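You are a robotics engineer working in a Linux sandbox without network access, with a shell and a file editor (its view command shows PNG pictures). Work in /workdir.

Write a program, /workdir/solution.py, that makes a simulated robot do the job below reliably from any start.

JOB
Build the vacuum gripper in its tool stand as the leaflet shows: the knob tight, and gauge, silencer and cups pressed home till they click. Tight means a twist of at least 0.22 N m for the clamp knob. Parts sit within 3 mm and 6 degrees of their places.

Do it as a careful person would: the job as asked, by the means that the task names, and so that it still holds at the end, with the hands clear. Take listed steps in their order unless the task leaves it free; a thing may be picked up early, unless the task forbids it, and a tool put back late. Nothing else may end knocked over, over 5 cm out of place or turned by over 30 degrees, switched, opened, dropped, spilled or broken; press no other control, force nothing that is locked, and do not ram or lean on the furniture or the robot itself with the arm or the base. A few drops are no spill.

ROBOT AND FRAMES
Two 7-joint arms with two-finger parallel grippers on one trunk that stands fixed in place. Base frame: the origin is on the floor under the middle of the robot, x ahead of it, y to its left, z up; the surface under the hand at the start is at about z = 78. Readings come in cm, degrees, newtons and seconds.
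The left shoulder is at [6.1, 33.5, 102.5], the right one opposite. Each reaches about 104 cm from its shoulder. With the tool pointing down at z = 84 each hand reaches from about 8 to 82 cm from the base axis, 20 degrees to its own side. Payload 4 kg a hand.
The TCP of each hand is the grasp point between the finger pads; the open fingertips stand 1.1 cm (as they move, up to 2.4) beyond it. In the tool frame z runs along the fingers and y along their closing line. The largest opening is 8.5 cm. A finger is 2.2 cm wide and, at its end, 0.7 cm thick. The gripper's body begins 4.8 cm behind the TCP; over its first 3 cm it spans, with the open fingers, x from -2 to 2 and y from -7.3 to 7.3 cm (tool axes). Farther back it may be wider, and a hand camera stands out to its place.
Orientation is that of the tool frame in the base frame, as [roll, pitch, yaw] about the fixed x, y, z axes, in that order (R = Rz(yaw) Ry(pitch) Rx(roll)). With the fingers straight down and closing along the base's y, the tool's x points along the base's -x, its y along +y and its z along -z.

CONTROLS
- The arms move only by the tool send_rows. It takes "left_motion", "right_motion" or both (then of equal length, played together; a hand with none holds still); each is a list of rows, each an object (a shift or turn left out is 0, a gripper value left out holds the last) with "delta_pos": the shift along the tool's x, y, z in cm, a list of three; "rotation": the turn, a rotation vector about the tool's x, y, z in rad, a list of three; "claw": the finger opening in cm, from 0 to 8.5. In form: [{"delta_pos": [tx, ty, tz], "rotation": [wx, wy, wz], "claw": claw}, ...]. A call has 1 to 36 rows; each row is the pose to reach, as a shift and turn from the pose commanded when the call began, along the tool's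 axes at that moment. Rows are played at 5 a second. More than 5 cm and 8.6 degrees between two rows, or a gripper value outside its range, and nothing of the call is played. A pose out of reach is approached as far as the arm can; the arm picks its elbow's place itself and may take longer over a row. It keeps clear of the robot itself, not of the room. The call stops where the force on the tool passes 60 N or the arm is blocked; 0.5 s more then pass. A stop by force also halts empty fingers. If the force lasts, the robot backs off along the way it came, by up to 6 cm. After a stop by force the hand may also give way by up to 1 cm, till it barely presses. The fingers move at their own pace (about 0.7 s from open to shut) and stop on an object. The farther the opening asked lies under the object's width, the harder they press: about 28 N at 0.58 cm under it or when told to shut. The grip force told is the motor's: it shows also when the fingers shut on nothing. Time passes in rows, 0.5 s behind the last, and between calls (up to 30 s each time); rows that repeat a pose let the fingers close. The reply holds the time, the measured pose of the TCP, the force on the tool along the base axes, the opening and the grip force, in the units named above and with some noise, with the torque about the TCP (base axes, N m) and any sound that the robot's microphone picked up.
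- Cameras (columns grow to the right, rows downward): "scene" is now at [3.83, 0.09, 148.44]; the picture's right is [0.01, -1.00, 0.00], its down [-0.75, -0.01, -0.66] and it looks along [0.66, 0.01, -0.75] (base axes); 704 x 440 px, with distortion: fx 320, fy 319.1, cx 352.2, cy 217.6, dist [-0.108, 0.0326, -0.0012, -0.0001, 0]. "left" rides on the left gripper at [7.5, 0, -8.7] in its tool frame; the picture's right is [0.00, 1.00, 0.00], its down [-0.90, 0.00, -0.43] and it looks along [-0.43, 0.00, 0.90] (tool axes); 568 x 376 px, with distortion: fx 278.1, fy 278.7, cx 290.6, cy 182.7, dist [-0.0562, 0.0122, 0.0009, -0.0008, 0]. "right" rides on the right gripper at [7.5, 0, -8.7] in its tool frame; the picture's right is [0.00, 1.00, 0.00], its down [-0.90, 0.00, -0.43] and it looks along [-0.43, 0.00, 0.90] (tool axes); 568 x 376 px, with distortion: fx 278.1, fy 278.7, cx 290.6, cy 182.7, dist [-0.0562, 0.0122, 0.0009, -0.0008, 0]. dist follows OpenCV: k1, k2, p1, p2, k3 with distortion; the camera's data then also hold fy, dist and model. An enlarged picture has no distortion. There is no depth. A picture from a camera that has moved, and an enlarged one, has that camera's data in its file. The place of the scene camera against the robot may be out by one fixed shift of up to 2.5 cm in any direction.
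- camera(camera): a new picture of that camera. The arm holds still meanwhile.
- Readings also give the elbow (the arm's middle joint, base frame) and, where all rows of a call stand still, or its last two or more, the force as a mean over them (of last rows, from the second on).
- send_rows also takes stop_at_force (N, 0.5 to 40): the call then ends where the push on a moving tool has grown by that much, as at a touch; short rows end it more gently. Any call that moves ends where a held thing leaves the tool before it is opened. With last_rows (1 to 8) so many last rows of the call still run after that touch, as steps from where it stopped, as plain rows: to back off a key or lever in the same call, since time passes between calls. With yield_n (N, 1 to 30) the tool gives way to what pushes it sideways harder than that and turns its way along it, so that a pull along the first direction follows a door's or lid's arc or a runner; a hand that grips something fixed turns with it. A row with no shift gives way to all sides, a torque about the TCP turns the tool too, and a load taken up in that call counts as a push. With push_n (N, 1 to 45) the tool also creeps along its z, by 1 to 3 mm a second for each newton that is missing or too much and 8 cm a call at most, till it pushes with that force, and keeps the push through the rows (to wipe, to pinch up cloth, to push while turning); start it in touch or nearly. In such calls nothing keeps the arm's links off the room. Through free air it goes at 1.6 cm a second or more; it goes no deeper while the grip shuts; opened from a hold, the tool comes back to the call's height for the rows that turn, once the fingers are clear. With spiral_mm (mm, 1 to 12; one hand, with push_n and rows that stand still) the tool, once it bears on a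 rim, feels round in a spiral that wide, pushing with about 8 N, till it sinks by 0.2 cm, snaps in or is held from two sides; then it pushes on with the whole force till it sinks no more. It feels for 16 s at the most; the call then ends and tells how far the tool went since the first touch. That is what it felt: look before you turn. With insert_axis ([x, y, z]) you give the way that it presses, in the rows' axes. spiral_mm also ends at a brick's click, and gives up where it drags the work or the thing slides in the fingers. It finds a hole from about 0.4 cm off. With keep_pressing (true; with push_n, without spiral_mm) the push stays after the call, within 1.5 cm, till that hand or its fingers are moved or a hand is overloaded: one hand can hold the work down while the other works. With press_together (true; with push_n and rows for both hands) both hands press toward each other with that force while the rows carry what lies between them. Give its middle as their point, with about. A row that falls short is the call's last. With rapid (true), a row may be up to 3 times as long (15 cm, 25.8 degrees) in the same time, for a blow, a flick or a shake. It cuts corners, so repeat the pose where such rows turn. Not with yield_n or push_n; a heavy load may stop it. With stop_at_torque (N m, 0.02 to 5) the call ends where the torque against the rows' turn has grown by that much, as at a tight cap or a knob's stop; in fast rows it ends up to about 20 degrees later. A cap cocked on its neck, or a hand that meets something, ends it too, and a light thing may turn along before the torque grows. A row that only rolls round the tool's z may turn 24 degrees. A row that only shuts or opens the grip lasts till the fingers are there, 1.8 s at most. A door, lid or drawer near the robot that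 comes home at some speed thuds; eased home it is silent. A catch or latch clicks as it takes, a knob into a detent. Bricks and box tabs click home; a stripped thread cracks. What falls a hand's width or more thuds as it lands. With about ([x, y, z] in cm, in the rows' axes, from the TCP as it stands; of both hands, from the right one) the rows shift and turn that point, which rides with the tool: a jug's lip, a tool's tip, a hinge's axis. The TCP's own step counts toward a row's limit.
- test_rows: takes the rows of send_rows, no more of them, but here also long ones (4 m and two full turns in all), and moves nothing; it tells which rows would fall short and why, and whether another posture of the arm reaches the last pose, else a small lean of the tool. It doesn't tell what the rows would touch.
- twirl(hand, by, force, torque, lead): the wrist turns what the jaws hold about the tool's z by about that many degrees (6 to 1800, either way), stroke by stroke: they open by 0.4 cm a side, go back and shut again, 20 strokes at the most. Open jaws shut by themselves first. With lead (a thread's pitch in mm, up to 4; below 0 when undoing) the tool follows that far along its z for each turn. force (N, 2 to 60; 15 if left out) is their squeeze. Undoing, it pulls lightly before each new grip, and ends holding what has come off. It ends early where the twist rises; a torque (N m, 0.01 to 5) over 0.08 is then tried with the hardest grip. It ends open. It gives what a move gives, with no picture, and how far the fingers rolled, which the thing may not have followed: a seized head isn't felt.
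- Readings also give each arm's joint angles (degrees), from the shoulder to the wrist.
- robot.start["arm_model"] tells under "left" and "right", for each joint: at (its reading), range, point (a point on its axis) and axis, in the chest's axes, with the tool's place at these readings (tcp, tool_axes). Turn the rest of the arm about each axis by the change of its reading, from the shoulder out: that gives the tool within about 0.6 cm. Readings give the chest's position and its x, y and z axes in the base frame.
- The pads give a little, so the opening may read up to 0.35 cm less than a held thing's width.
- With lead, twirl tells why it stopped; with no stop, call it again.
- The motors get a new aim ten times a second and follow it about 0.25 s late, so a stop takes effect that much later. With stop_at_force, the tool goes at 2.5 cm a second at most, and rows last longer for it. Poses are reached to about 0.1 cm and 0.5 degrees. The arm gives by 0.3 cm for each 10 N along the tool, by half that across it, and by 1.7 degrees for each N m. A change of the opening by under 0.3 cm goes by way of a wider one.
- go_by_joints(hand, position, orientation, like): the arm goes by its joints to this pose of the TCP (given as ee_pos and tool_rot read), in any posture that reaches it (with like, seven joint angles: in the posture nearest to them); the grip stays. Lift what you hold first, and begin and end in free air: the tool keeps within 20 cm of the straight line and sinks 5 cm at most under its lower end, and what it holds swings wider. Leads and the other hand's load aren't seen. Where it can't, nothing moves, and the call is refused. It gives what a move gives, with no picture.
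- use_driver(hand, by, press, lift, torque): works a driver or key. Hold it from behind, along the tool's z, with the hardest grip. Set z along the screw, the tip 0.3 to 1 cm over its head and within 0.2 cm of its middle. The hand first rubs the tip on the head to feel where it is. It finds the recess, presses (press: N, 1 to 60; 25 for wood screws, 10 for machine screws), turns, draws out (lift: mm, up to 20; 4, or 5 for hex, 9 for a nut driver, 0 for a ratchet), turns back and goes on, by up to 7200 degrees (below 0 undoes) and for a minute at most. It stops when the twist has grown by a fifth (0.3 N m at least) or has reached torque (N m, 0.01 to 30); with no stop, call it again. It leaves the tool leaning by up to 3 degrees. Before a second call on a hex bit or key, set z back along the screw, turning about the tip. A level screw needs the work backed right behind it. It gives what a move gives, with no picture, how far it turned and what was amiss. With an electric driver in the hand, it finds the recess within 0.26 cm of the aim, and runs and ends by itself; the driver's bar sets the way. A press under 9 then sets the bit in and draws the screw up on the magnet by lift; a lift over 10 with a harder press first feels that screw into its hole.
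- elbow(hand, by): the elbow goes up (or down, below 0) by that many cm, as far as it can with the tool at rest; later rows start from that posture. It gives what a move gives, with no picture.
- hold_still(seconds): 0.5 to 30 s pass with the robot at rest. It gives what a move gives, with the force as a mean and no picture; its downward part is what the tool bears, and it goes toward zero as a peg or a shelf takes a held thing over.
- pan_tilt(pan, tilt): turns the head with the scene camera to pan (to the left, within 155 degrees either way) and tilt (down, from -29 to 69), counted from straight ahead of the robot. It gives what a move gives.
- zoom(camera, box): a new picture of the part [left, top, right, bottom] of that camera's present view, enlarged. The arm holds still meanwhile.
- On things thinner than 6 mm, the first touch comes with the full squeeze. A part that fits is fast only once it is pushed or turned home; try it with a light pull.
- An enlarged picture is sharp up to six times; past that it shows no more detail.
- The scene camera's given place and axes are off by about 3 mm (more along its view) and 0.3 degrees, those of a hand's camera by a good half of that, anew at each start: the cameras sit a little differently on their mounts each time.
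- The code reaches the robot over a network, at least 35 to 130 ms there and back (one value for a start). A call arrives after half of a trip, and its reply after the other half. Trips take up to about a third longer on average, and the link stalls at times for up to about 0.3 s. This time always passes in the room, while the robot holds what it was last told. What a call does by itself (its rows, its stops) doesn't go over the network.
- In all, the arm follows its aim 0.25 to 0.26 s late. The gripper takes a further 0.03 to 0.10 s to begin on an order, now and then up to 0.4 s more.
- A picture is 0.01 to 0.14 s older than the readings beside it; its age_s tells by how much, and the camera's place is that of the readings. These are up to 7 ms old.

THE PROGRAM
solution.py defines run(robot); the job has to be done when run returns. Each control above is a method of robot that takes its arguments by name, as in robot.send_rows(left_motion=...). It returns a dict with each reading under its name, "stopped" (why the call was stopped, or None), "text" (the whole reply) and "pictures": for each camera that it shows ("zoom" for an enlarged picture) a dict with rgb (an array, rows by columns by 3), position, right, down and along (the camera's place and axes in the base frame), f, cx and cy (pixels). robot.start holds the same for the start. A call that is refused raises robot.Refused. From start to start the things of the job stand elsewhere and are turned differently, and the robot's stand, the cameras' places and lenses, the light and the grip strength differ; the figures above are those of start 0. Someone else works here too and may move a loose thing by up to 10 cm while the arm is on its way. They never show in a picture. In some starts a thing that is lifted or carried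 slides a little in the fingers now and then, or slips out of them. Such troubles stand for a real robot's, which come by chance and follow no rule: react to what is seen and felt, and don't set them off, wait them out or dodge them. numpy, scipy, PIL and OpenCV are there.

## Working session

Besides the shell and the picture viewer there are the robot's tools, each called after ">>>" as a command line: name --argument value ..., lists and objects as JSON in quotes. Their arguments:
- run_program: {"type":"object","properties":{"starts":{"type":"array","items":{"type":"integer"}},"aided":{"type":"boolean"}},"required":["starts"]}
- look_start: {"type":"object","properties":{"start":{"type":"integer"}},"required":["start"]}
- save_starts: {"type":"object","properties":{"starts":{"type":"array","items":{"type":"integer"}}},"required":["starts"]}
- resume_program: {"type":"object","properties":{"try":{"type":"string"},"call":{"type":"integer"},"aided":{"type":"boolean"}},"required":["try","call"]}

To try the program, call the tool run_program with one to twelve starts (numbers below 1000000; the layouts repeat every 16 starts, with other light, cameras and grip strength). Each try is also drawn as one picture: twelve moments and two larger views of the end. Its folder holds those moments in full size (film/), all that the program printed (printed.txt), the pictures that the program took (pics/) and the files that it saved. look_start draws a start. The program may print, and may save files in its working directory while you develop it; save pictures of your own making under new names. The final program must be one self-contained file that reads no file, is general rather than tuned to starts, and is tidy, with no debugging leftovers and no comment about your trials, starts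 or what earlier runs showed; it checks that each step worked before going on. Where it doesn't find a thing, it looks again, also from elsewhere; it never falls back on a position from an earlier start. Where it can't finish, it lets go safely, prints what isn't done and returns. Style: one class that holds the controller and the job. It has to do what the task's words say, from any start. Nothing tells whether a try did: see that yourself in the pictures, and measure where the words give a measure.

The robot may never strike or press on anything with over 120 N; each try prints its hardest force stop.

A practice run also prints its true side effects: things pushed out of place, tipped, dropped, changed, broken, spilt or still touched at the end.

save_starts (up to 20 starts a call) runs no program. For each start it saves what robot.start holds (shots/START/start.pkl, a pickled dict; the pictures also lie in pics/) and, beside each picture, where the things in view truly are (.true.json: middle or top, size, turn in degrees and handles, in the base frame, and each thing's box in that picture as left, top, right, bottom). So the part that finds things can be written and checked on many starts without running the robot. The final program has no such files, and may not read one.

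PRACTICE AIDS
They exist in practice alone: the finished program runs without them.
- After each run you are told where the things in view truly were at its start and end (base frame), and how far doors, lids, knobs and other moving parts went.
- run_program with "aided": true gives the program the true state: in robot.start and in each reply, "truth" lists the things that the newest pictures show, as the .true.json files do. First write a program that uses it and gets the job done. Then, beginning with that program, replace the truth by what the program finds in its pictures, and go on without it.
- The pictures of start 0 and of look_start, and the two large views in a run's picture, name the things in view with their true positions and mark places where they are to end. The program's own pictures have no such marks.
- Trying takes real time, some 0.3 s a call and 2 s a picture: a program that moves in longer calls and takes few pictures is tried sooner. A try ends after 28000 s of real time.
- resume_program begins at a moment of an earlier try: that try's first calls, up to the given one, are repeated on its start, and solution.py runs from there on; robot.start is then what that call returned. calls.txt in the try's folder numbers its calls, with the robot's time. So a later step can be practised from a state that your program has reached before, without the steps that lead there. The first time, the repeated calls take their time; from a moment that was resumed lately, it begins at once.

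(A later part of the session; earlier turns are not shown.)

```bash
cd /workdir; ls; ls dev runs; wc -l dev/*.py solution.py
```

```text
dev
mont.py
pics
runs
shots
solution.py
start0
dev:
base0.py
devlog.py
e1.py
e10.py
e2.py
e3.py
e4.py
e5.py
e6.py
e7.py
e8.py
e9.py
ex.py
mk.sh
old
p0_head.py
p1_shapes.py
p2_parts.py
p2b_table.py
p3_fit.py
p4_stereo.py
p4b_find.py
p5_arm.py
p6_class.py
stop_after_survey.py
stop_at_trouble.py
t1.py
t10.py
t11.py
t2.py
t3.py
t4.py
t5.py
t6.py
t7.py
t8.py
t9.py
util.py

runs:
002_start0
003_start0
004_start6
005_start6
006_start10
007_start8
008_start8
009_start1
010_start1
011_start25
011_start31
012_start32
012_start33
012_start34
012_start35
012_start36
012_start37
012_start38
012_start39
012_start42
012_start44
012_start45
013_start14
014_start14
015_start14
016_start101
016_start110
017_start101
017_start110
018_start101
018_start105
018_start110
018_start97
    33 dev/base0.py
    65 dev/devlog.py
    15 dev/e1.py
    45 dev/e10.py
    26 dev/e2.py
    46 dev/e3.py
    25 dev/e4.py
    85 dev/e5.py
    25 dev/e6.py
    74 dev/e7.py
    16 dev/e8.py
    26 dev/e9.py
    65 dev/ex.py
    84 dev/p0_head.py
   125 dev/p1_shapes.py
    84 dev/p2_parts.py
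    49 dev/p2b_table.py
   129 dev/p3_fit.py
    58 dev/p4_stereo.py
   139 dev/p4b_find.py
   111 dev/p5_arm.py
   651 dev/p6_class.py
     2 dev/stop_after_survey.py
     8 dev/stop_at_trouble.py
    34 dev/t1.py
    14 dev/t10.py
    33 dev/t11.py
    51 dev/t2.py
    29 dev/t3.py
     8 dev/t4.py
    41 dev/t5.py
    18 dev/t6.py
    25 dev/t7.py
    22 dev/t8.py
    28 dev/t9.py
    36 dev/util.py
  1495 solution.py
  3820 total
```

```bash
cd /workdir; cat dev/p6_class.py
```

```text
# ------------------------------------------------------------------------------------- the job

STATIONS = ((46, 30), (72, 30), (72, 0), (46, 0), (46, -30), (72, -30))


class GripperBuilder:
    """Drives the two arms through the job. A step that does not work out raises RuntimeError."""

    def __init__(self, robot):
        self.robot = robot
        self.state = robot.start
        self.hands = []
        for name in SIDE:
            shoulder = np.add(self.state['chest position'], self.state['arm_model'][name]['point'][1])
            hand = Bag(name=name, shoulder=shoulder, mount=MOUNT, balance=None, parked=False, samples=1,
                       width=8.5, load=None)
            hand.aim = self.tool(hand)
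            self.hands.append(hand)
        self.floor = 78.0
        self.things = []
        self.built = {}
        self.seats = [Bag(part=part, host=host, offset=offset, thing=None)
                      for part in LEAFLET for host, offset in part.seats]
        self.clutter = np.zeros((0, 3))
        self.stations = []
        self.failed_poses = []
        self.trail = []
        self.heard = ''

    # ---- readings and moves

    def ask(self, control, **arguments):
        try:
            reply = getattr(self.robot, control)(**arguments)
        except self.robot.Refused as refusal:
            raise RuntimeError(f'{control} was refused: {refusal}') from None
        self.heard += str(reply.get('heard', ''))
        if 'left_ee_pos' in reply:
            self.state = reply
        return reply

    def reading(self, hand, name):
        return np.array(self.state[f'{hand.name}_{name}'], float)

    def tool(self, hand):
        turn = Rotation.from_euler('xyz', self.reading(hand, 'tool_rot'), degrees=True)
        return pose(self.reading(hand, 'ee_pos'), turn.as_rotvec(degrees=True))

    def resync(self, hand):
        """Estimates the commanded pose from the measured one and from how far the arm gives."""
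        tool = self.tool(hand)
        force = self.reading(hand, 'contact_force') @ tool[:3, :3]
        give = -force * [0.015, 0.015, 0.038] if np.linalg.norm(force) > 3 else np.zeros(3)
        hand.aim, hand.samples = tool @ pose(give), 0

    def play(self, hand, poses, width=None, **options):
        """Sends the poses as rows. Gives the reason if the call was stopped."""
        poses, stopped = list(poses), None
        while poses and not stopped:
            rows = rows_of(hand.aim, poses[:36])
            count = next((i for i, r in enumerate(rows) if np.linalg.norm(r['rotation']) > 2.9), len(rows))
            if width is not None:
                hand.width = rows[0]['claw'] = float(np.clip(width, 0, 8.5))
            stopped = self.ask('send_rows', **{f'{hand.name}_motion': rows[:count]}, **options)['stopped']
            hand.aim, poses = poses[count - 1], poses[count:]
            error = inverse(hand.aim) @ self.tool(hand)
            astray = np.linalg.norm(error[:3, 3]) > 0.5 or np.linalg.norm(turn_of(error)) > 1.5
            if stopped or astray or 'push_n' in options:
                self.resync(hand)
            elif np.linalg.norm(self.reading(hand, 'contact_force')) < 3:
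                hand.samples = min(hand.samples + 1, 6)
                hand.aim = hand.aim @ pose(error[:3, 3] / hand.samples, turn_of(error) / hand.samples)
            if hand.load and not hand.width and self.reading(hand, 'width') < hand.load.hold.width / 2:
                thing, hand.load = hand.load.thing, None
                self.forget(thing)
                self.trail.append(self.tool(hand)[:2, 3])
                raise RuntimeError(f'the {thing.part.name} slipped out of the fingers')
        return stopped

    def move(self, hand, goal, step=4.5, width=None, **options):
        return self.play(hand, between(hand.aim, goal, step) + [goal], width, **options)

    def set_fingers(self, hand, width):
        self.play(hand, [hand.aim], width)

    def can_follow(self, hand, poses):
        """Asks the robot whether the arm can pass through these poses."""
        picks = np.unique(np.linspace(0, len(poses) - 1, min(len(poses), 30)).round().astype(int))
        reply = self.ask('test_rows', **{f'{hand.name}_motion': rows_of(hand.aim, [poses[i] for i in picks])})
        return 'fall short' not in reply['text']

    def go_by_joints(self, hand, goal):
        """Brings the arm through free air to the goal, in its plain posture with the elbow up."""
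        arm = posture(hand, goal)
        azimuth = np.degrees(np.arctan2(-arm.normal[0], arm.normal[1]))
        self.ask('go_by_joints', hand=hand.name, position=goal[:3, 3].tolist(),
                 orientation=Rotation.from_matrix(goal[:3, :3]).as_euler('xyz', degrees=True).tolist(),
                 like=[float(a) for a in (-SIDE[hand.name] * azimuth, 20, 0, 80, 0, arm.bend, arm.roll)])
        self.resync(hand)

    # ---- travel

    def obstacles(self, left_out=None):
        """Points on everything that stands on the table."""
        return np.vstack([self.clutter] + [carry(t.pose, t.model.skin) for t in self.things if t is not left_out])

    def room(self, hand, tool, width, points, limit):
        """How far the hand and its load are from the points and from things of usual height, up to the limit."""
        bodies = [(hand_model(round(width, 1)), tool)]
        if hand.load:
            bodies.append((hand.load.thing.model, tool @ hand.load.grip))
        return min(min(gap(model, place, points, limit), carry(place, model.corners)[:, 2].min() - self.floor - 3.6)
                   for model, place in bodies)

    def route(self, hand, goal, height, pull):
        """Up to the height, back by pull, across with the turn that keeps the last joint in its range,
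        and down to the goal. Gives the rising, the level and the sinking poses."""
        tops = [shifted(p, (0, 0, height - p[2, 3])) for p in (hand.aim, goal)]
        a, d = [within_reach(hand, p) for p in tops]
        b, c = [within_reach(hand, shifted(p, (-np.clip(p[0, 3] - 45, 0, pull), 0, 0))) for p in tops]
        rolls = np.r_[self.reading(hand, 'joint angles')[6], posture(hand, [b] + between(b, c) + [goal]).roll]
        laps = SIDE[hand.name] * round(np.unwrap(rolls, period=360)[-1] / 360)
        across = [within_reach(hand, p) for p in between(b, c, 4.2, laps)]
        level = [p for u, v in zip([b] + across, across) for p in between(u, v, 4.9)]
        return between(hand.aim, a, 3), between(a, b) + level + between(c, d), between(d, goal, 3)

    def travel(self, hand, goal, width=None):
        """Goes to the goal, with the other hand out of the way."""
        for other in self.hands:
            if other is not hand:
                self.park(other)
        hand.parked = False
        self.follow(hand, goal, width)

    def follow(self, hand, goal, width):
        """Goes to the goal by the lowest way that leaves room all round."""
        if abs((self.reading(hand, 'elbow') - hand.shoulder) @ posture(hand, hand.aim).normal) > 7:
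            self.ask('elbow', hand=hand.name, by=25)
        points, ways, wanted = self.obstacles(hand.load and hand.load.thing), [], 1.4
        opening = max(float(self.reading(hand, 'width')), width or 0)
        for rise, pull in ((0, 0), (2, 0), (4, 0), (7, 0), (4, 14), (8, 14), (12, 0), (12, 20), (18, 25)):
            up, level, down = self.route(hand, goal, max(hand.aim[2, 3], goal[2, 3]) + rise, pull)
            probes = [p for a, b in zip(up[-1:] + level, level) for p in between(a, b, 2.3)]
            room = min(self.room(hand, p, opening, points, wanted) for p in probes)
            ways.append((room - 0.03 * len(ways), up + level + down + [goal]))
            if room >= wanted:
                break
        poses = max(ways, key=lambda way: way[0])[1]
        if not self.can_follow(hand, poses):
            self.failed_poses.append(goal)
            raise RuntimeError(f'the {hand.name} arm cannot reach {goal[:3, 3].round()}')
        if self.play(hand, poses, width) or np.linalg.norm(self.tool(hand)[:3, 3] - goal[:3, 3]) > 0.6:
            self.failed_poses.append(goal)
            raise RuntimeError(f'the {hand.name} hand did not arrive at {goal[:3, 3].round()}')

    def park(self, hand):
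        """Takes the hand to its own side, out of the other one's way."""
        if not hand.parked:
            side = SIDE[hand.name]
            yaw = side * np.clip(205 - self.reading(hand, 'joint angles')[6], 70, 340)
            self.follow(hand, hand_pose((38, 47 * side, self.floor + 23), yaw), None)
            hand.parked = True

    # ---- looking

    def look(self, hand, at=None, radius=None):
        """An enlarged picture by the hand's camera: of a ball around a point, or of all above the fingers."""
        camera = self.robot.start['pictures'][hand.name]
        size, tool = np.array(camera['rgb'].shape[1::-1]), self.tool(hand)
        middle, half = size * [0.5, 0.4], size * 0.4
        if at is not None:
            local = carry(inverse(tool @ hand.mount), at)
            half = size / 2 * np.clip(2 * camera['f'] * radius / local[2] / size[1], 1 / 6, 1)
            middle = np.clip([camera['cx'], camera['cy']] + camera['f'] * local[:2] / local[2], half, size - half)
        reply = self.ask('zoom', camera=hand.name, box=np.r_[middle - half, middle + half].tolist())
        view = view_of(reply['pictures']['zoom'])
        if hand.balance is None:
            table = np.median(view.image[:view.size[1] // 2].reshape(-1, 3), 0)
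            hand.balance = np.float32(TABLE_COLOUR * table[1] / table)
        tool[:3, :3] = view.pose[:3, :3] @ MOUNT[:3, :3].T
        view.tool, view.pose, view.balance = tool, tool @ hand.mount, hand.balance
        view.blockers = [(hand_model(round(float(self.reading(hand, 'width')), 1), False), tool)]
        return view

    def blockers(self, thing):
        """The other things near enough to hide some of this one."""
        return [(t.model, t.pose) for t in self.things if t is not thing
                and np.linalg.norm(t.pose[:3, 3] - thing.pose[:3, 3]) < t.model.radius + thing.model.radius + 5]

    def scan(self, hand, x, y, turn=0):
        """Three pictures of the table around a point, from high up, and the relief that they show."""
        side, x, y = SIDE[hand.name], np.clip(x, 44, 78), np.clip(y, -44, 44)
        azimuth = np.degrees(np.arctan2(y - hand.shoulder[1], x - hand.shoulder[0]))
        station, views = pose((x, y, self.floor), (0, 0, side * (ramp(side * azimuth + 20) + turn))), []
        for at in ((-16, 5 * side, 33), (-16, -5 * side, 33), (-11, 0, 33)):
            goal = within_reach(hand, station @ hand_pose(at, 0, (0, -12, 0)))
            self.move(hand, goal) if views else self.travel(hand, goal, 8.5)
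            views.insert(0, self.look(hand))
            views[0].free = free_pixels(views[0])
        points = carry(inverse(views[0].pose), relief(views[0], views[1:], self.floor))
        self.stations.append(Bag(hand=hand, at=np.array([x, y]), views=views, points=points))
        return self.stations[-1]

    def digest(self, station, parts, least=0.95):
        """Brings the map of the things and of the clutter up to date with a scan."""
        def in_core(points):
            return np.linalg.norm(points[..., :2] - station.at, axis=-1) < 14

        def overlap(a, b):
            inner = carry(a.pose, a.model.middle + 0.7 * (a.model.skin - a.model.middle))
            return np.mean(distance(b.model, carry(inverse(b.pose), inner)) < 0) > 0.15

        for view in station.views:
            view.pose = view.tool @ station.hand.mount
        points = carry(station.views[0].pose, station.points)
        points = points[points[:, 2] > self.floor + 0.7]
        stale = in_core(self.clutter) & (self.clutter[:, 2] < self.floor + 7)
        self.clutter = np.vstack([self.clutter[~stale], points])
        points = points[(np.abs(points[:, :2] - station.at).max(1) < 22) & (points[:, 2] < self.floor + 7)]
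        found = [t for t in self.things if t.seat or not in_core(t.pose[:3, 3])
                 or agreement(t.model, t.pose, station.views, self.blockers(t), 0.1) > 0.45]
        if len(points):
            chart = chart_of(station.views, points, self.floor)
            found += [thing for part in parts for thing in sightings(chart, part, least)]
        self.things = []
        for thing in sorted(found, key=lambda t: -t.score):
            if thing.seat or not any(overlap(thing, t) or overlap(t, thing) for t in self.things):
                self.things.append(thing)
                self.unclutter(thing)

    def unclutter(self, thing):
        near = np.linalg.norm(self.clutter - carry(thing.pose, thing.model.middle), axis=1) < thing.model.radius + 1
        near[near] = distance(thing.model, carry(inverse(thing.pose), self.clutter[near])) < 0.4
        self.clutter = self.clutter[~near]

    def forget(self, thing):
        self.things = [t for t in self.things if t is not thing]

    def nearer_hand(self, at):
        """The hand for a job at this point; one that is already out is preferred."""
        return min(self.hands, key=lambda h: np.linalg.norm(h.shoulder[:2] - at[:2]) + 8 * h.parked)

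    def survey(self):
        """Looks the table over, finds the stand, gauges the cameras on it, and maps the parts."""
        for hand in self.hands:
            self.go_by_joints(hand, hand_pose((38, 47 * SIDE[hand.name], self.floor + 26), 70 * SIDE[hand.name]))
            hand.parked = True
        for turn in (0, 50):
            for x, y in STATIONS:
                self.digest(self.scan(self.hands[y < 0], x, y, turn), [STAND], 0.8)
            if any(self.calibrate(stand) for stand in self.things[:3]):
                break
        else:
            raise RuntimeError('the tool stand was not found')
        self.things, self.clutter = [self.built['stand']], np.zeros((0, 3))
        for station in self.stations:
            self.digest(station, LEAFLET)

    def calibrate(self, stand):
        """Measures the stand and each camera's mount by views from all round, and the stand's height by touch.
        Tells whether it is the stand."""
        hands = sorted(self.hands, key=lambda h: np.linalg.norm(h.shoulder - stand.pose[:3, 3]))
        for hand in hands:
            views = self.views_round(hand, stand)
            if hand is hands[0]:
                stand.pose, hand.mount = fit_mount(stand.model, upright(stand.pose, self.floor), views, 1.0)
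                stand.pose, match = locate(STAND, stand.pose, views, [])
                if match < 0.65:
                    hand.mount = MOUNT
                    return False
                self.feel_floor(hand, stand)
            stand.pose, hand.mount = fit_mount(stand.model, upright(stand.pose, self.floor), views, 0.002)
        stand.seat, stand.score, self.built['stand'] = True, np.inf, stand
        return True

    def views_round(self, hand, stand):
        top, points, views = carry(stand.pose, (0, 0, 1.6)), self.obstacles(), []
< truncated lines 278-362 >
...can."""
        return [Bag(seat=seat, turn=spin(turn), pose=self.seat_pose(seat) @ spin(turn), rise=part.entry + 1.5,
                    cost=9 * (part.kind == 'gauge' and turn != 0))
                for seat in self.open_seats(part) for turn in part.turns]

    def table_goals(self, thing):
        """The poses at which the thing may be set down on bare table, to be taken anew."""
        model, points = thing.model, self.obstacles(thing)
        rests = [(0, 0, 0)] if tilt_of(thing.pose) < 112 else [(0, 0, 0), (0, 90, 0)]
        spots = []
        for x in (33, 37, 42, 48):
            for y in range(-24, 25, 4):
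                foot = np.vstack([circle(r, self.floor, (x, y)) for r in np.arange(0, min(model.radius, 3) + 0.8, 0.3)])
                free = np.linalg.norm(points[:, :2] - (x, y), axis=1).min() - model.radius
                spots.append((ramp(4 - free) * 3 + 20 * self.roughness(foot) + 0.1 * abs(y), x, y))
        return [Bag(seat=None, pose=pose((x, y, self.floor), (0, 0, turn)) @ resting(model, rest), rise=3,
                    cost=14 + cost + rest[1] / 6)
                for cost, x, y in sorted(spots)[:4] for rest in rests for turn in range(0, 360, 20)]

    def roughness(self, points):
        """From 0, where the scans show plain table at these points, to 1."""
        shares = [1.0]
        for view in [station.views[0] for station in self.stations]:
            if in_sight(view, points, []).all():
                colours = sample(view.image, project(view, points)[None])[0] * view.balance
                odd = np.abs(np.log((colours + 5) / (np.median(colours[:, 1]) * TABLE_COLOUR + 5))).max(1) > 0.22
                shares.append(min(10 * odd.mean(), 1))
        return min(shares)

    def crowding(self, tools, width, place, thing, points):
        """The cost of how near the open hand comes to things, at the tool poses, with the thing at this place."""
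        model, base = hand_model(round(width + PLAY, 1)), carry(place, thing.model.corners)[:, 2].min()
        points = points[points[:, 2] > base + 0.1]
        low, tall = points[points[:, 2] < self.floor + 12], points[points[:, 2] >= self.floor + 12]
        room = min(min(gap(model, tool, low, 1.2), gap(model, tool, tall, 2.7) - 1.5) for tool in tools)
        room = min(room, gap(model, tools[0], carry(place, thing.model.skin), 1) * 3,
                   3 * (carry(tools[0], model.corners)[:, 2].min() - base + 0.4))
        return 5 * ramp(1.2 - room) ** 2 + 40 * ramp(0.3 - room) + 10 * (room < 0.1)

    def distrust(self, tools):
        """The cost of tool poses that are like one which has failed before."""
        cost = np.zeros(tools.shape[:-2])
        for failed in self.failed_poses:
            change = inverse(failed) @ tools
            cost += 12 * ((np.linalg.norm(change[..., :2, 3], axis=-1) < 3) & (change[..., 0, 0] > 0.93))
        return cost

    def best_plan(self, hand, takes, goals, bound=np.inf):
        """The cheapest pair of a grasp of one thing and a goal for this hand, if it costs less than the bound."""
        thing = takes[0].thing
        costs = np.array([take.cost for take in takes])
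        if not hand.load:
            tools = np.array([take.tool for take in takes])
            turn = np.abs(posture(hand, tools).roll - self.reading(hand, 'joint angles')[6])
            costs = costs + strain(hand, tools, 1.5) + self.distrust(tools) + 3 * hand.parked + 0.005 * turn
        takes, costs = [take for take, cost in zip(takes, costs) if cost < bound], costs[costs < bound]
        if not takes:
            return None
        puts = np.array([goal.pose for goal in goals]) @ inverse(np.array([take.grip for take in takes]))[:, None]
        costs = costs[:, None] + strain(hand, puts, goals[0].rise) + self.distrust(puts) + [g.cost for g in goals]
        if goals[0].seat:
            costs[[not take.hold.final or (thing.part.kind == 'knob' and take.grip[2, 2] > -0.998)
                   for take in takes]] = np.inf
        points, at_take, at_put, best = self.obstacles(thing), {}, {}, None
        for i, j in zip(*np.unravel_index(np.argsort(costs, axis=None), costs.shape)):
            if costs[i, j] >= bound - 0.3:
                break
            take, goal, put, key = takes[i], goals[j], puts[i, j], puts[i, j].round(1).tobytes()
            if i not in at_take:
                at_take[i] = 0 if hand.load else self.crowding(
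                    [take.tool, take.tool @ pose((0, 0, -4))], take.hold.width, thing.pose, thing, points)
            if costs[i, j] + at_take[i] < bound:
                if key not in at_put:
                    at_put[key] = self.crowding([put, put @ pose((0, 0, -4))], take.hold.width, goal.pose, thing, points)
                if costs[i, j] + at_take[i] + at_put[key] < bound:
                    bound = costs[i, j] + at_take[i] + at_put[key]
                    best = Bag(hand=hand, take=take, goal=goal, cost=bound)
        return best

    def plan(self, things, hands):
        """The best way to bring one of the things to a seat, or else to a place where it is easier to take."""
        best = Bag(cost=120, hand=None)
        offers = [(thing, [hands[0].load] if hands[0].load else grasps(thing)) for thing in things]
        for direct in (True, False):
            for thing, takes in offers:
                if direct or best.cost > 20:
                    goals = self.seat_goals(thing.part) if direct else self.table_goals(thing)
                    for goal in goals:
                        goal.cost += 20 * ramp(1.2 - thing.score) + (0 if direct else 6 + 15 * thing.moves)
                    for hand in hands:
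                        best = self.best_plan(hand, takes, goals, best.cost) or best
        if not best.hand:
            raise RuntimeError(f'no way was found to move the {things[0].part.name}')
        return best

    # ---- handling

    def hover(self, hand, take):
        self.travel(hand, within_reach(hand, take.tool @ pose((0, 0, -7)), take.tool[:3, 3]), take.hold.width + PLAY)

    def pick(self, hand, take):
        """Takes the thing and lifts it a little."""
        name, width = take.thing.part.name, take.hold.width
        self.hover(hand, take)
        above = hand.aim
        blocked = self.move(hand, take.tool, 0.6, stop_at_force=5)
        blocked = blocked and np.linalg.norm(self.tool(hand)[:3, 3] - take.tool[:3, 3]) > 0.3
        if not blocked:
            miss = inverse(self.tool(hand)) @ take.tool
            self.set_fingers(hand, 0)
            if -0.45 < self.reading(hand, 'width') - width < 0.25:
                take.grip = pose(miss[:3, 3] * [1, 0, 1], turn_of(miss) * [0, 1, 0]) @ take.grip
                hand.load = take
                self.move(hand, shifted(take.tool, 1.5 * UP), 0.5, stop_at_force=12)
                return
            self.set_fingers(hand, width + PLAY)
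        self.failed_poses.append(take.tool)
        self.move(hand, above, 2)
        raise RuntimeError(f'the hand was stopped above the {name}' if blocked else f'the {name} was not gripped')

    def release(self, hand):
        """Opens the fingers and draws them back."""
        load, hand.load = hand.load, None
        load.thing.pose = self.tool(hand) @ load.grip
        self.set_fingers(hand, max(load.hold.width + PLAY, float(self.reading(hand, 'width'))))
        back = [within_reach(hand, hand.aim @ pose((0, 0, -d)), load.thing.pose[:3, 3]) for d in (3, 7)]
        self.play(hand, between(hand.aim, back[0], 1) + between(*back, 2) + back[1:])

    def bring(self, hand, goal):
        """Carries the load over its goal and measures both again. Gives the goal, which is chosen anew if
        the load has slid in the fingers."""
        load = hand.load
        for _ in range(3):
            self.trail.append(goal.pose[:2, 3])
            self.travel(hand, shifted(goal.pose @ inverse(load.grip), goal.rise * UP))
            before, middle = load.grip, carry(self.tool(hand) @ load.grip, load.thing.model.middle)
            view = self.look(hand, middle - goal.rise / 2 * UP, max(load.thing.model.radius + 1, 5))
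            self.measure_grip(hand, view)
            if goal.seat:
                self.measure_host(goal.seat, [view])
                goal.pose = self.seat_pose(goal.seat) @ goal.turn
            slide = before @ inverse(load.grip)
            if np.linalg.norm(slide[:3, 3]) < 0.6 and np.linalg.norm(turn_of(slide)) < 4:
                return goal
            goal = self.plan([load.thing], [hand]).goal
        raise RuntimeError(f'the {load.thing.part.name} keeps sliding in the fingers')

    def set_down(self, hand, goal):
        thing = hand.load.thing
        self.move(hand, shifted(goal.pose @ inverse(hand.load.grip), -1.0 * UP), 0.3, stop_at_force=4)
        self.release(hand)
        thing.moves += 1

    def insert(self, hand, goal):
        """Lets the load down into its seat, feeling for the way if it meets a rim. Tells whether it is home."""
        def home():
            if part.clicks:
                return 'snap' in self.heard and height() < 0.4
            return height() < 0.3 + THREAD_TRAVEL * (part.kind == 'knob')

        def height():
            return self.tool(hand)[2, 3] - seated[2, 3]

        part, seated = hand.load.thing.part, goal.pose @ inverse(hand.load.grip)
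        down = (-UP @ seated[:3, :3]).tolist()
        self.move(hand, shifted(seated, (part.entry + 0.4) * UP), 1.0, stop_at_force=8)
        self.heard = ''
        self.move(hand, shifted(seated, -0.6 * UP), 0.3, stop_at_force=8)
        for feel in ({}, {'spiral_mm': 3}):
            if not home():
                self.play(hand, [hand.aim] * 4, push_n=9, insert_axis=down, **feel)
            if not home():
                self.move(hand, shifted(self.tool(hand), -(height() + 0.6) * UP), 0.3, stop_at_force=8)
        return home()

    def tighten(self, hand, seat):
        """Turns the knob down its stud till the twist rises."""
        load = hand.load
        hand.load = None
        try:
            for _ in range(6):
                reply = self.ask('twirl', hand=hand.name, by=800, force=15, torque=TIGHT, lead=10 * THREAD_PITCH)
                self.resync(hand)
                if 'torque' in (reply['stopped'] or ''):
                    return True
                tool = hand_pose(self.seat_pose(seat)[:3, 3], hand_terms(hand.aim)[3])
                self.move(hand, shifted(tool, load.grip[2, 3] * UP), 0.5, stop_at_force=8)
            return False
        finally:
            hand.load = load
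            load.grip = inverse(self.tool(hand)) @ self.seat_pose(seat)

    def claim(self, thing):
        """Counts the thing as built in if it sits in an open seat, and is fast there if it has to be."""
        part = thing.part
        for seat in self.open_seats(part) if thing.fast or not (part.clicks or part.kind == 'knob') else ():
            place = self.seat_pose(seat)
            error = inverse(place) @ thing.pose
            turn = 0 if part.turns is ANY_TURN else min((wrap(heading(error) - t) for t in part.turns), key=abs)
            if np.abs(error[:3, 3]).max() < 0.25 and tilt_of(error) < 4.5 and abs(turn) < 5:
                thing.pose = place @ pose((*error[:2, 3], 0), (0, 0, turn))
                thing.seat, thing.score, seat.thing, self.built[part.kind] = seat, np.inf, thing, thing
                print(f'The {part.name} is in its place.')
                return True
        return False

    def install(self, part):
        """Brings one part of this kind to a seat, or a step nearer to that."""
        self.let_go()
        if not self.loose(part):
            self.search(part)
        plan = self.plan(self.loose(part), self.hands)
        thing = plan.take.thing
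        self.trail = [thing.pose[:2, 3]]
        self.hover(plan.hand, plan.take)
        if not self.measure(plan.hand, thing):
            self.forget(thing)
            raise RuntimeError(f'the {part.name} is not where it was seen')
        if self.claim(thing):
            return
        plan = self.plan([thing], self.hands)
        hand, goal = plan.hand, plan.goal
        self.pick(hand, plan.take)
        for _ in range(3):
            goal = self.bring(hand, goal)
            if not goal.seat:
                self.set_down(hand, goal)
                return
            if self.insert(hand, goal):
                break
            self.move(hand, shifted(self.tool(hand), goal.rise * UP), 0.5, stop_at_force=12)
        else:
            raise RuntimeError(f'the {part.name} does not go in')
        thing.fast = part.kind != 'knob' or self.tighten(hand, goal.seat)
        self.release(hand)
        thing.pose = goal.pose
        if not (self.measure(hand, thing) and self.claim(thing)):
            thing.fast = False
            raise RuntimeError(f'the {part.name} is not seen in its place')

    def let_go(self):
        """Sets down on bare table whatever a hand still holds."""
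        for hand in self.hands:
            if hand.load:
                plan = self.best_plan(hand, [hand.load], self.table_goals(hand.load.thing))
                if plan:
                    self.travel(hand, shifted(plan.goal.pose @ inverse(hand.load.grip), 4 * UP))
                    self.trail.append(plan.goal.pose[:2, 3])
                self.move(hand, shifted(hand.aim, (self.floor - hand.aim[2, 3]) * UP), 0.4, stop_at_force=4)
                self.release(hand)

    def recover(self, part):
        """Frees the hands and looks again at the places where the last step has been."""
        self.let_go()
        seen = []
        for at in self.trail[::-1] + [np.mean(self.trail, 0)]:
            missing = len(self.loose(part)) < len(self.open_seats(part))
            if not seen or (missing and np.linalg.norm(np.array(seen) - at, axis=1).min() > 8):
                self.digest(self.scan(self.nearer_hand(at), *at), self.wanted())
                seen.append(at)

    def attempt(self, step, *arguments):
        """Runs the step and tells whether it worked out."""
        try:
            step(*arguments)
        except RuntimeError as error:
            print(f'Trouble: {error}.')
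            return False
        return True

    def build(self):
        self.survey()
        for part in LEAFLET:
            for _ in range(len(part.seats) + 8):
                if self.open_seats(part) and not self.attempt(self.install, part):
                    self.attempt(self.recover, part)
            if self.open_seats(part):
                raise RuntimeError(f'the {part.name} could not be put in')

    def run(self):
        self.attempt(self.build)
        self.attempt(self.let_go)
        for hand in self.hands:
            self.attempt(self.park, hand)
        missing = [seat.part.name for seat in self.seats if not seat.thing]
        print(f'Not done: {", ".join(missing)}.' if missing else 'The vacuum gripper is built.')


def run(robot):
    GripperBuilder(robot).run()
```

```bash
cd /workdir; sed -n 274,366p dev/p6_class.py
```

```text
        return True

    def views_round(self, hand, stand):
        top, points, views = carry(stand.pose, (0, 0, 1.6)), self.obstacles(), []
        azimuth = np.degrees(np.arctan2(*(top - hand.shoulder)[1::-1]))
        for turn, pitch, away in ((30, -15, 28), (70, 0, 19), (160, 0, 19), (250, 0, 19), (250, 15, 30)):
            tool = hand_pose((0, 0, 0), azimuth + SIDE[hand.name] * turn) @ pose(turn=(0, pitch, 0))
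            goals = [within_reach(hand, shifted(tool, top - carry(tool @ MOUNT, (0, 0, away + more))), top)
                     for more in (0, 4, 8, 12)]
            self.travel(hand, max(goals, key=lambda goal: self.room(hand, goal, 8.5, points, 2.5)))
            views.append(self.look(hand, top, 8.5))
        return views

    def feel_floor(self, hand, stand):
        spot = min(carry(stand.pose, [(-5.5, 0.5, 1.6), (5.5, 0.5, 1.6)]), key=lambda p: np.linalg.norm(p - hand.shoulder))
        tool = within_reach(hand, shifted(hand_pose(spot + 10 * UP, hand_terms(hand.aim)[3]), 0), spot)
        self.travel(hand, tool, 0)
        tips = corners((-1.12, 1.12), (-0.7, 0.7), (fingertip(0),))
        drop = carry(tool, tips)[:, 2].min() - spot[2]
        if self.move(hand, shifted(tool, -(drop + 0.8) * UP), 0.4, stop_at_force=4):
            self.move(hand, shifted(hand.aim, -0.15 * UP))
            felt = carry(self.tool(hand), tips)[:, 2].min() - 1.6
        else:
            felt = np.inf
        self.floor = felt if abs(felt - stand.pose[2, 3]) < 0.5 else stand.pose[2, 3]
        self.move(hand, tool)

    def search(self, part):
        """Looks the table over again, from other sides and farther out, till such a part is found."""
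        rounds = [(x, y, 50, 0.9) for x, y in STATIONS]
        rounds += [(x, y, 110, 0.75) for x in (34, 56, 76) for y in (44, 15, -15, -44)]
        for x, y, turn, least in rounds:
            if not self.loose(part):
                self.digest(self.scan(self.hands[y < 0], x, y, turn), self.wanted(), least)
        if not self.loose(part):
            raise RuntimeError(f'no {part.name} was found')

    def measure(self, hand, thing):
        """Measures the thing, and the seats that it is close to, in two close views. Tells whether it is there."""
        at, radius = carry(thing.pose, thing.model.middle), max(thing.model.radius + 1.2, 3.8)
        views, points = [self.look(hand, at, radius)], self.obstacles()
        sides = [within_reach(hand, hand.aim @ pose((0, side, -1)), at) for side in (-5, 5)]
        self.move(hand, max(sides, key=lambda tool: self.room(hand, tool, hand.width, points, 2.5)))
        views.append(self.look(hand, at, radius))
        blockers = self.blockers(thing)
        place, match = locate(thing.part, thing.pose, views, blockers)
        if match < 0.55 or colour_share(thing.model, place, views, thing.model.coats, blockers) < 0.3:
            return False
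        thing.pose = place
        self.unclutter(thing)
        for seat in self.open_seats(thing.part):
            if np.linalg.norm(self.seat_pose(seat)[:2, 3] - place[:2, 3]) < 1:
                self.measure_host(seat, views)
        return True

    def measure_host(self, seat, views):
        host = self.built[seat.host]
        place, match = fit(host.model, host.pose, views, (0.1, 0.1, 0.002, 0.01, 0.01, 1), self.blockers(host), 0.25)
        if match > 0.5:
            host.pose = upright(place, host.pose[2, 3])

    def measure_grip(self, hand, view):
        """Measures how the held part sits in the fingers. It can only have slid along the pads."""
        load = hand.load
        model, held = load.thing.model, view.tool @ load.grip
        fits = [fit(model, held, [view], slack, (), reach, view.tool) for slack, reach in (
            ((0.05, 0.03, 0.03, 0.2, 3 if model.radius > 4 else 0.02, 3), 0.2),
            ((0.5, 0.03, 0.8, 0.2, 0.02, 3), 0.7), ((0.5, 0.03, 0.8, 0.2, 15, 3), 0.7))]
        place, match = fits[np.argmax([match - 0.06 * i for i, (_, match) in enumerate(fits)])]
        if match < 0.45:
            raise RuntimeError(f'the {load.thing.part.name} does not sit in the fingers as it should')
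        load.thing.pose, load.grip = place, inverse(view.tool) @ place

    # ---- planning

    def open_seats(self, part):
        return [seat for seat in self.seats if seat.part is part and not seat.thing and seat.host in self.built]

    def seat_pose(self, seat):
        return self.built[seat.host].pose @ seat.offset

    def wanted(self):
        return [part for part in LEAFLET if any(seat.part is part and not seat.thing for seat in self.seats)]

    def loose(self, part):
        return [thing for thing in self.things if thing.part is part and not thing.seat]

    def seat_goals(self, part):
        """The poses at which the part may go in. The gauge is to face as in the leaflet if it can."""
        return [Bag(seat=seat, turn=spin(turn), pose=self.seat_pose(seat) @ spin(turn), rise=part.entry + 1.5,
                    cost=9 * (part.kind == 'gauge' and turn != 0))
                for seat in self.open_seats(part) for turn in part.turns]
```

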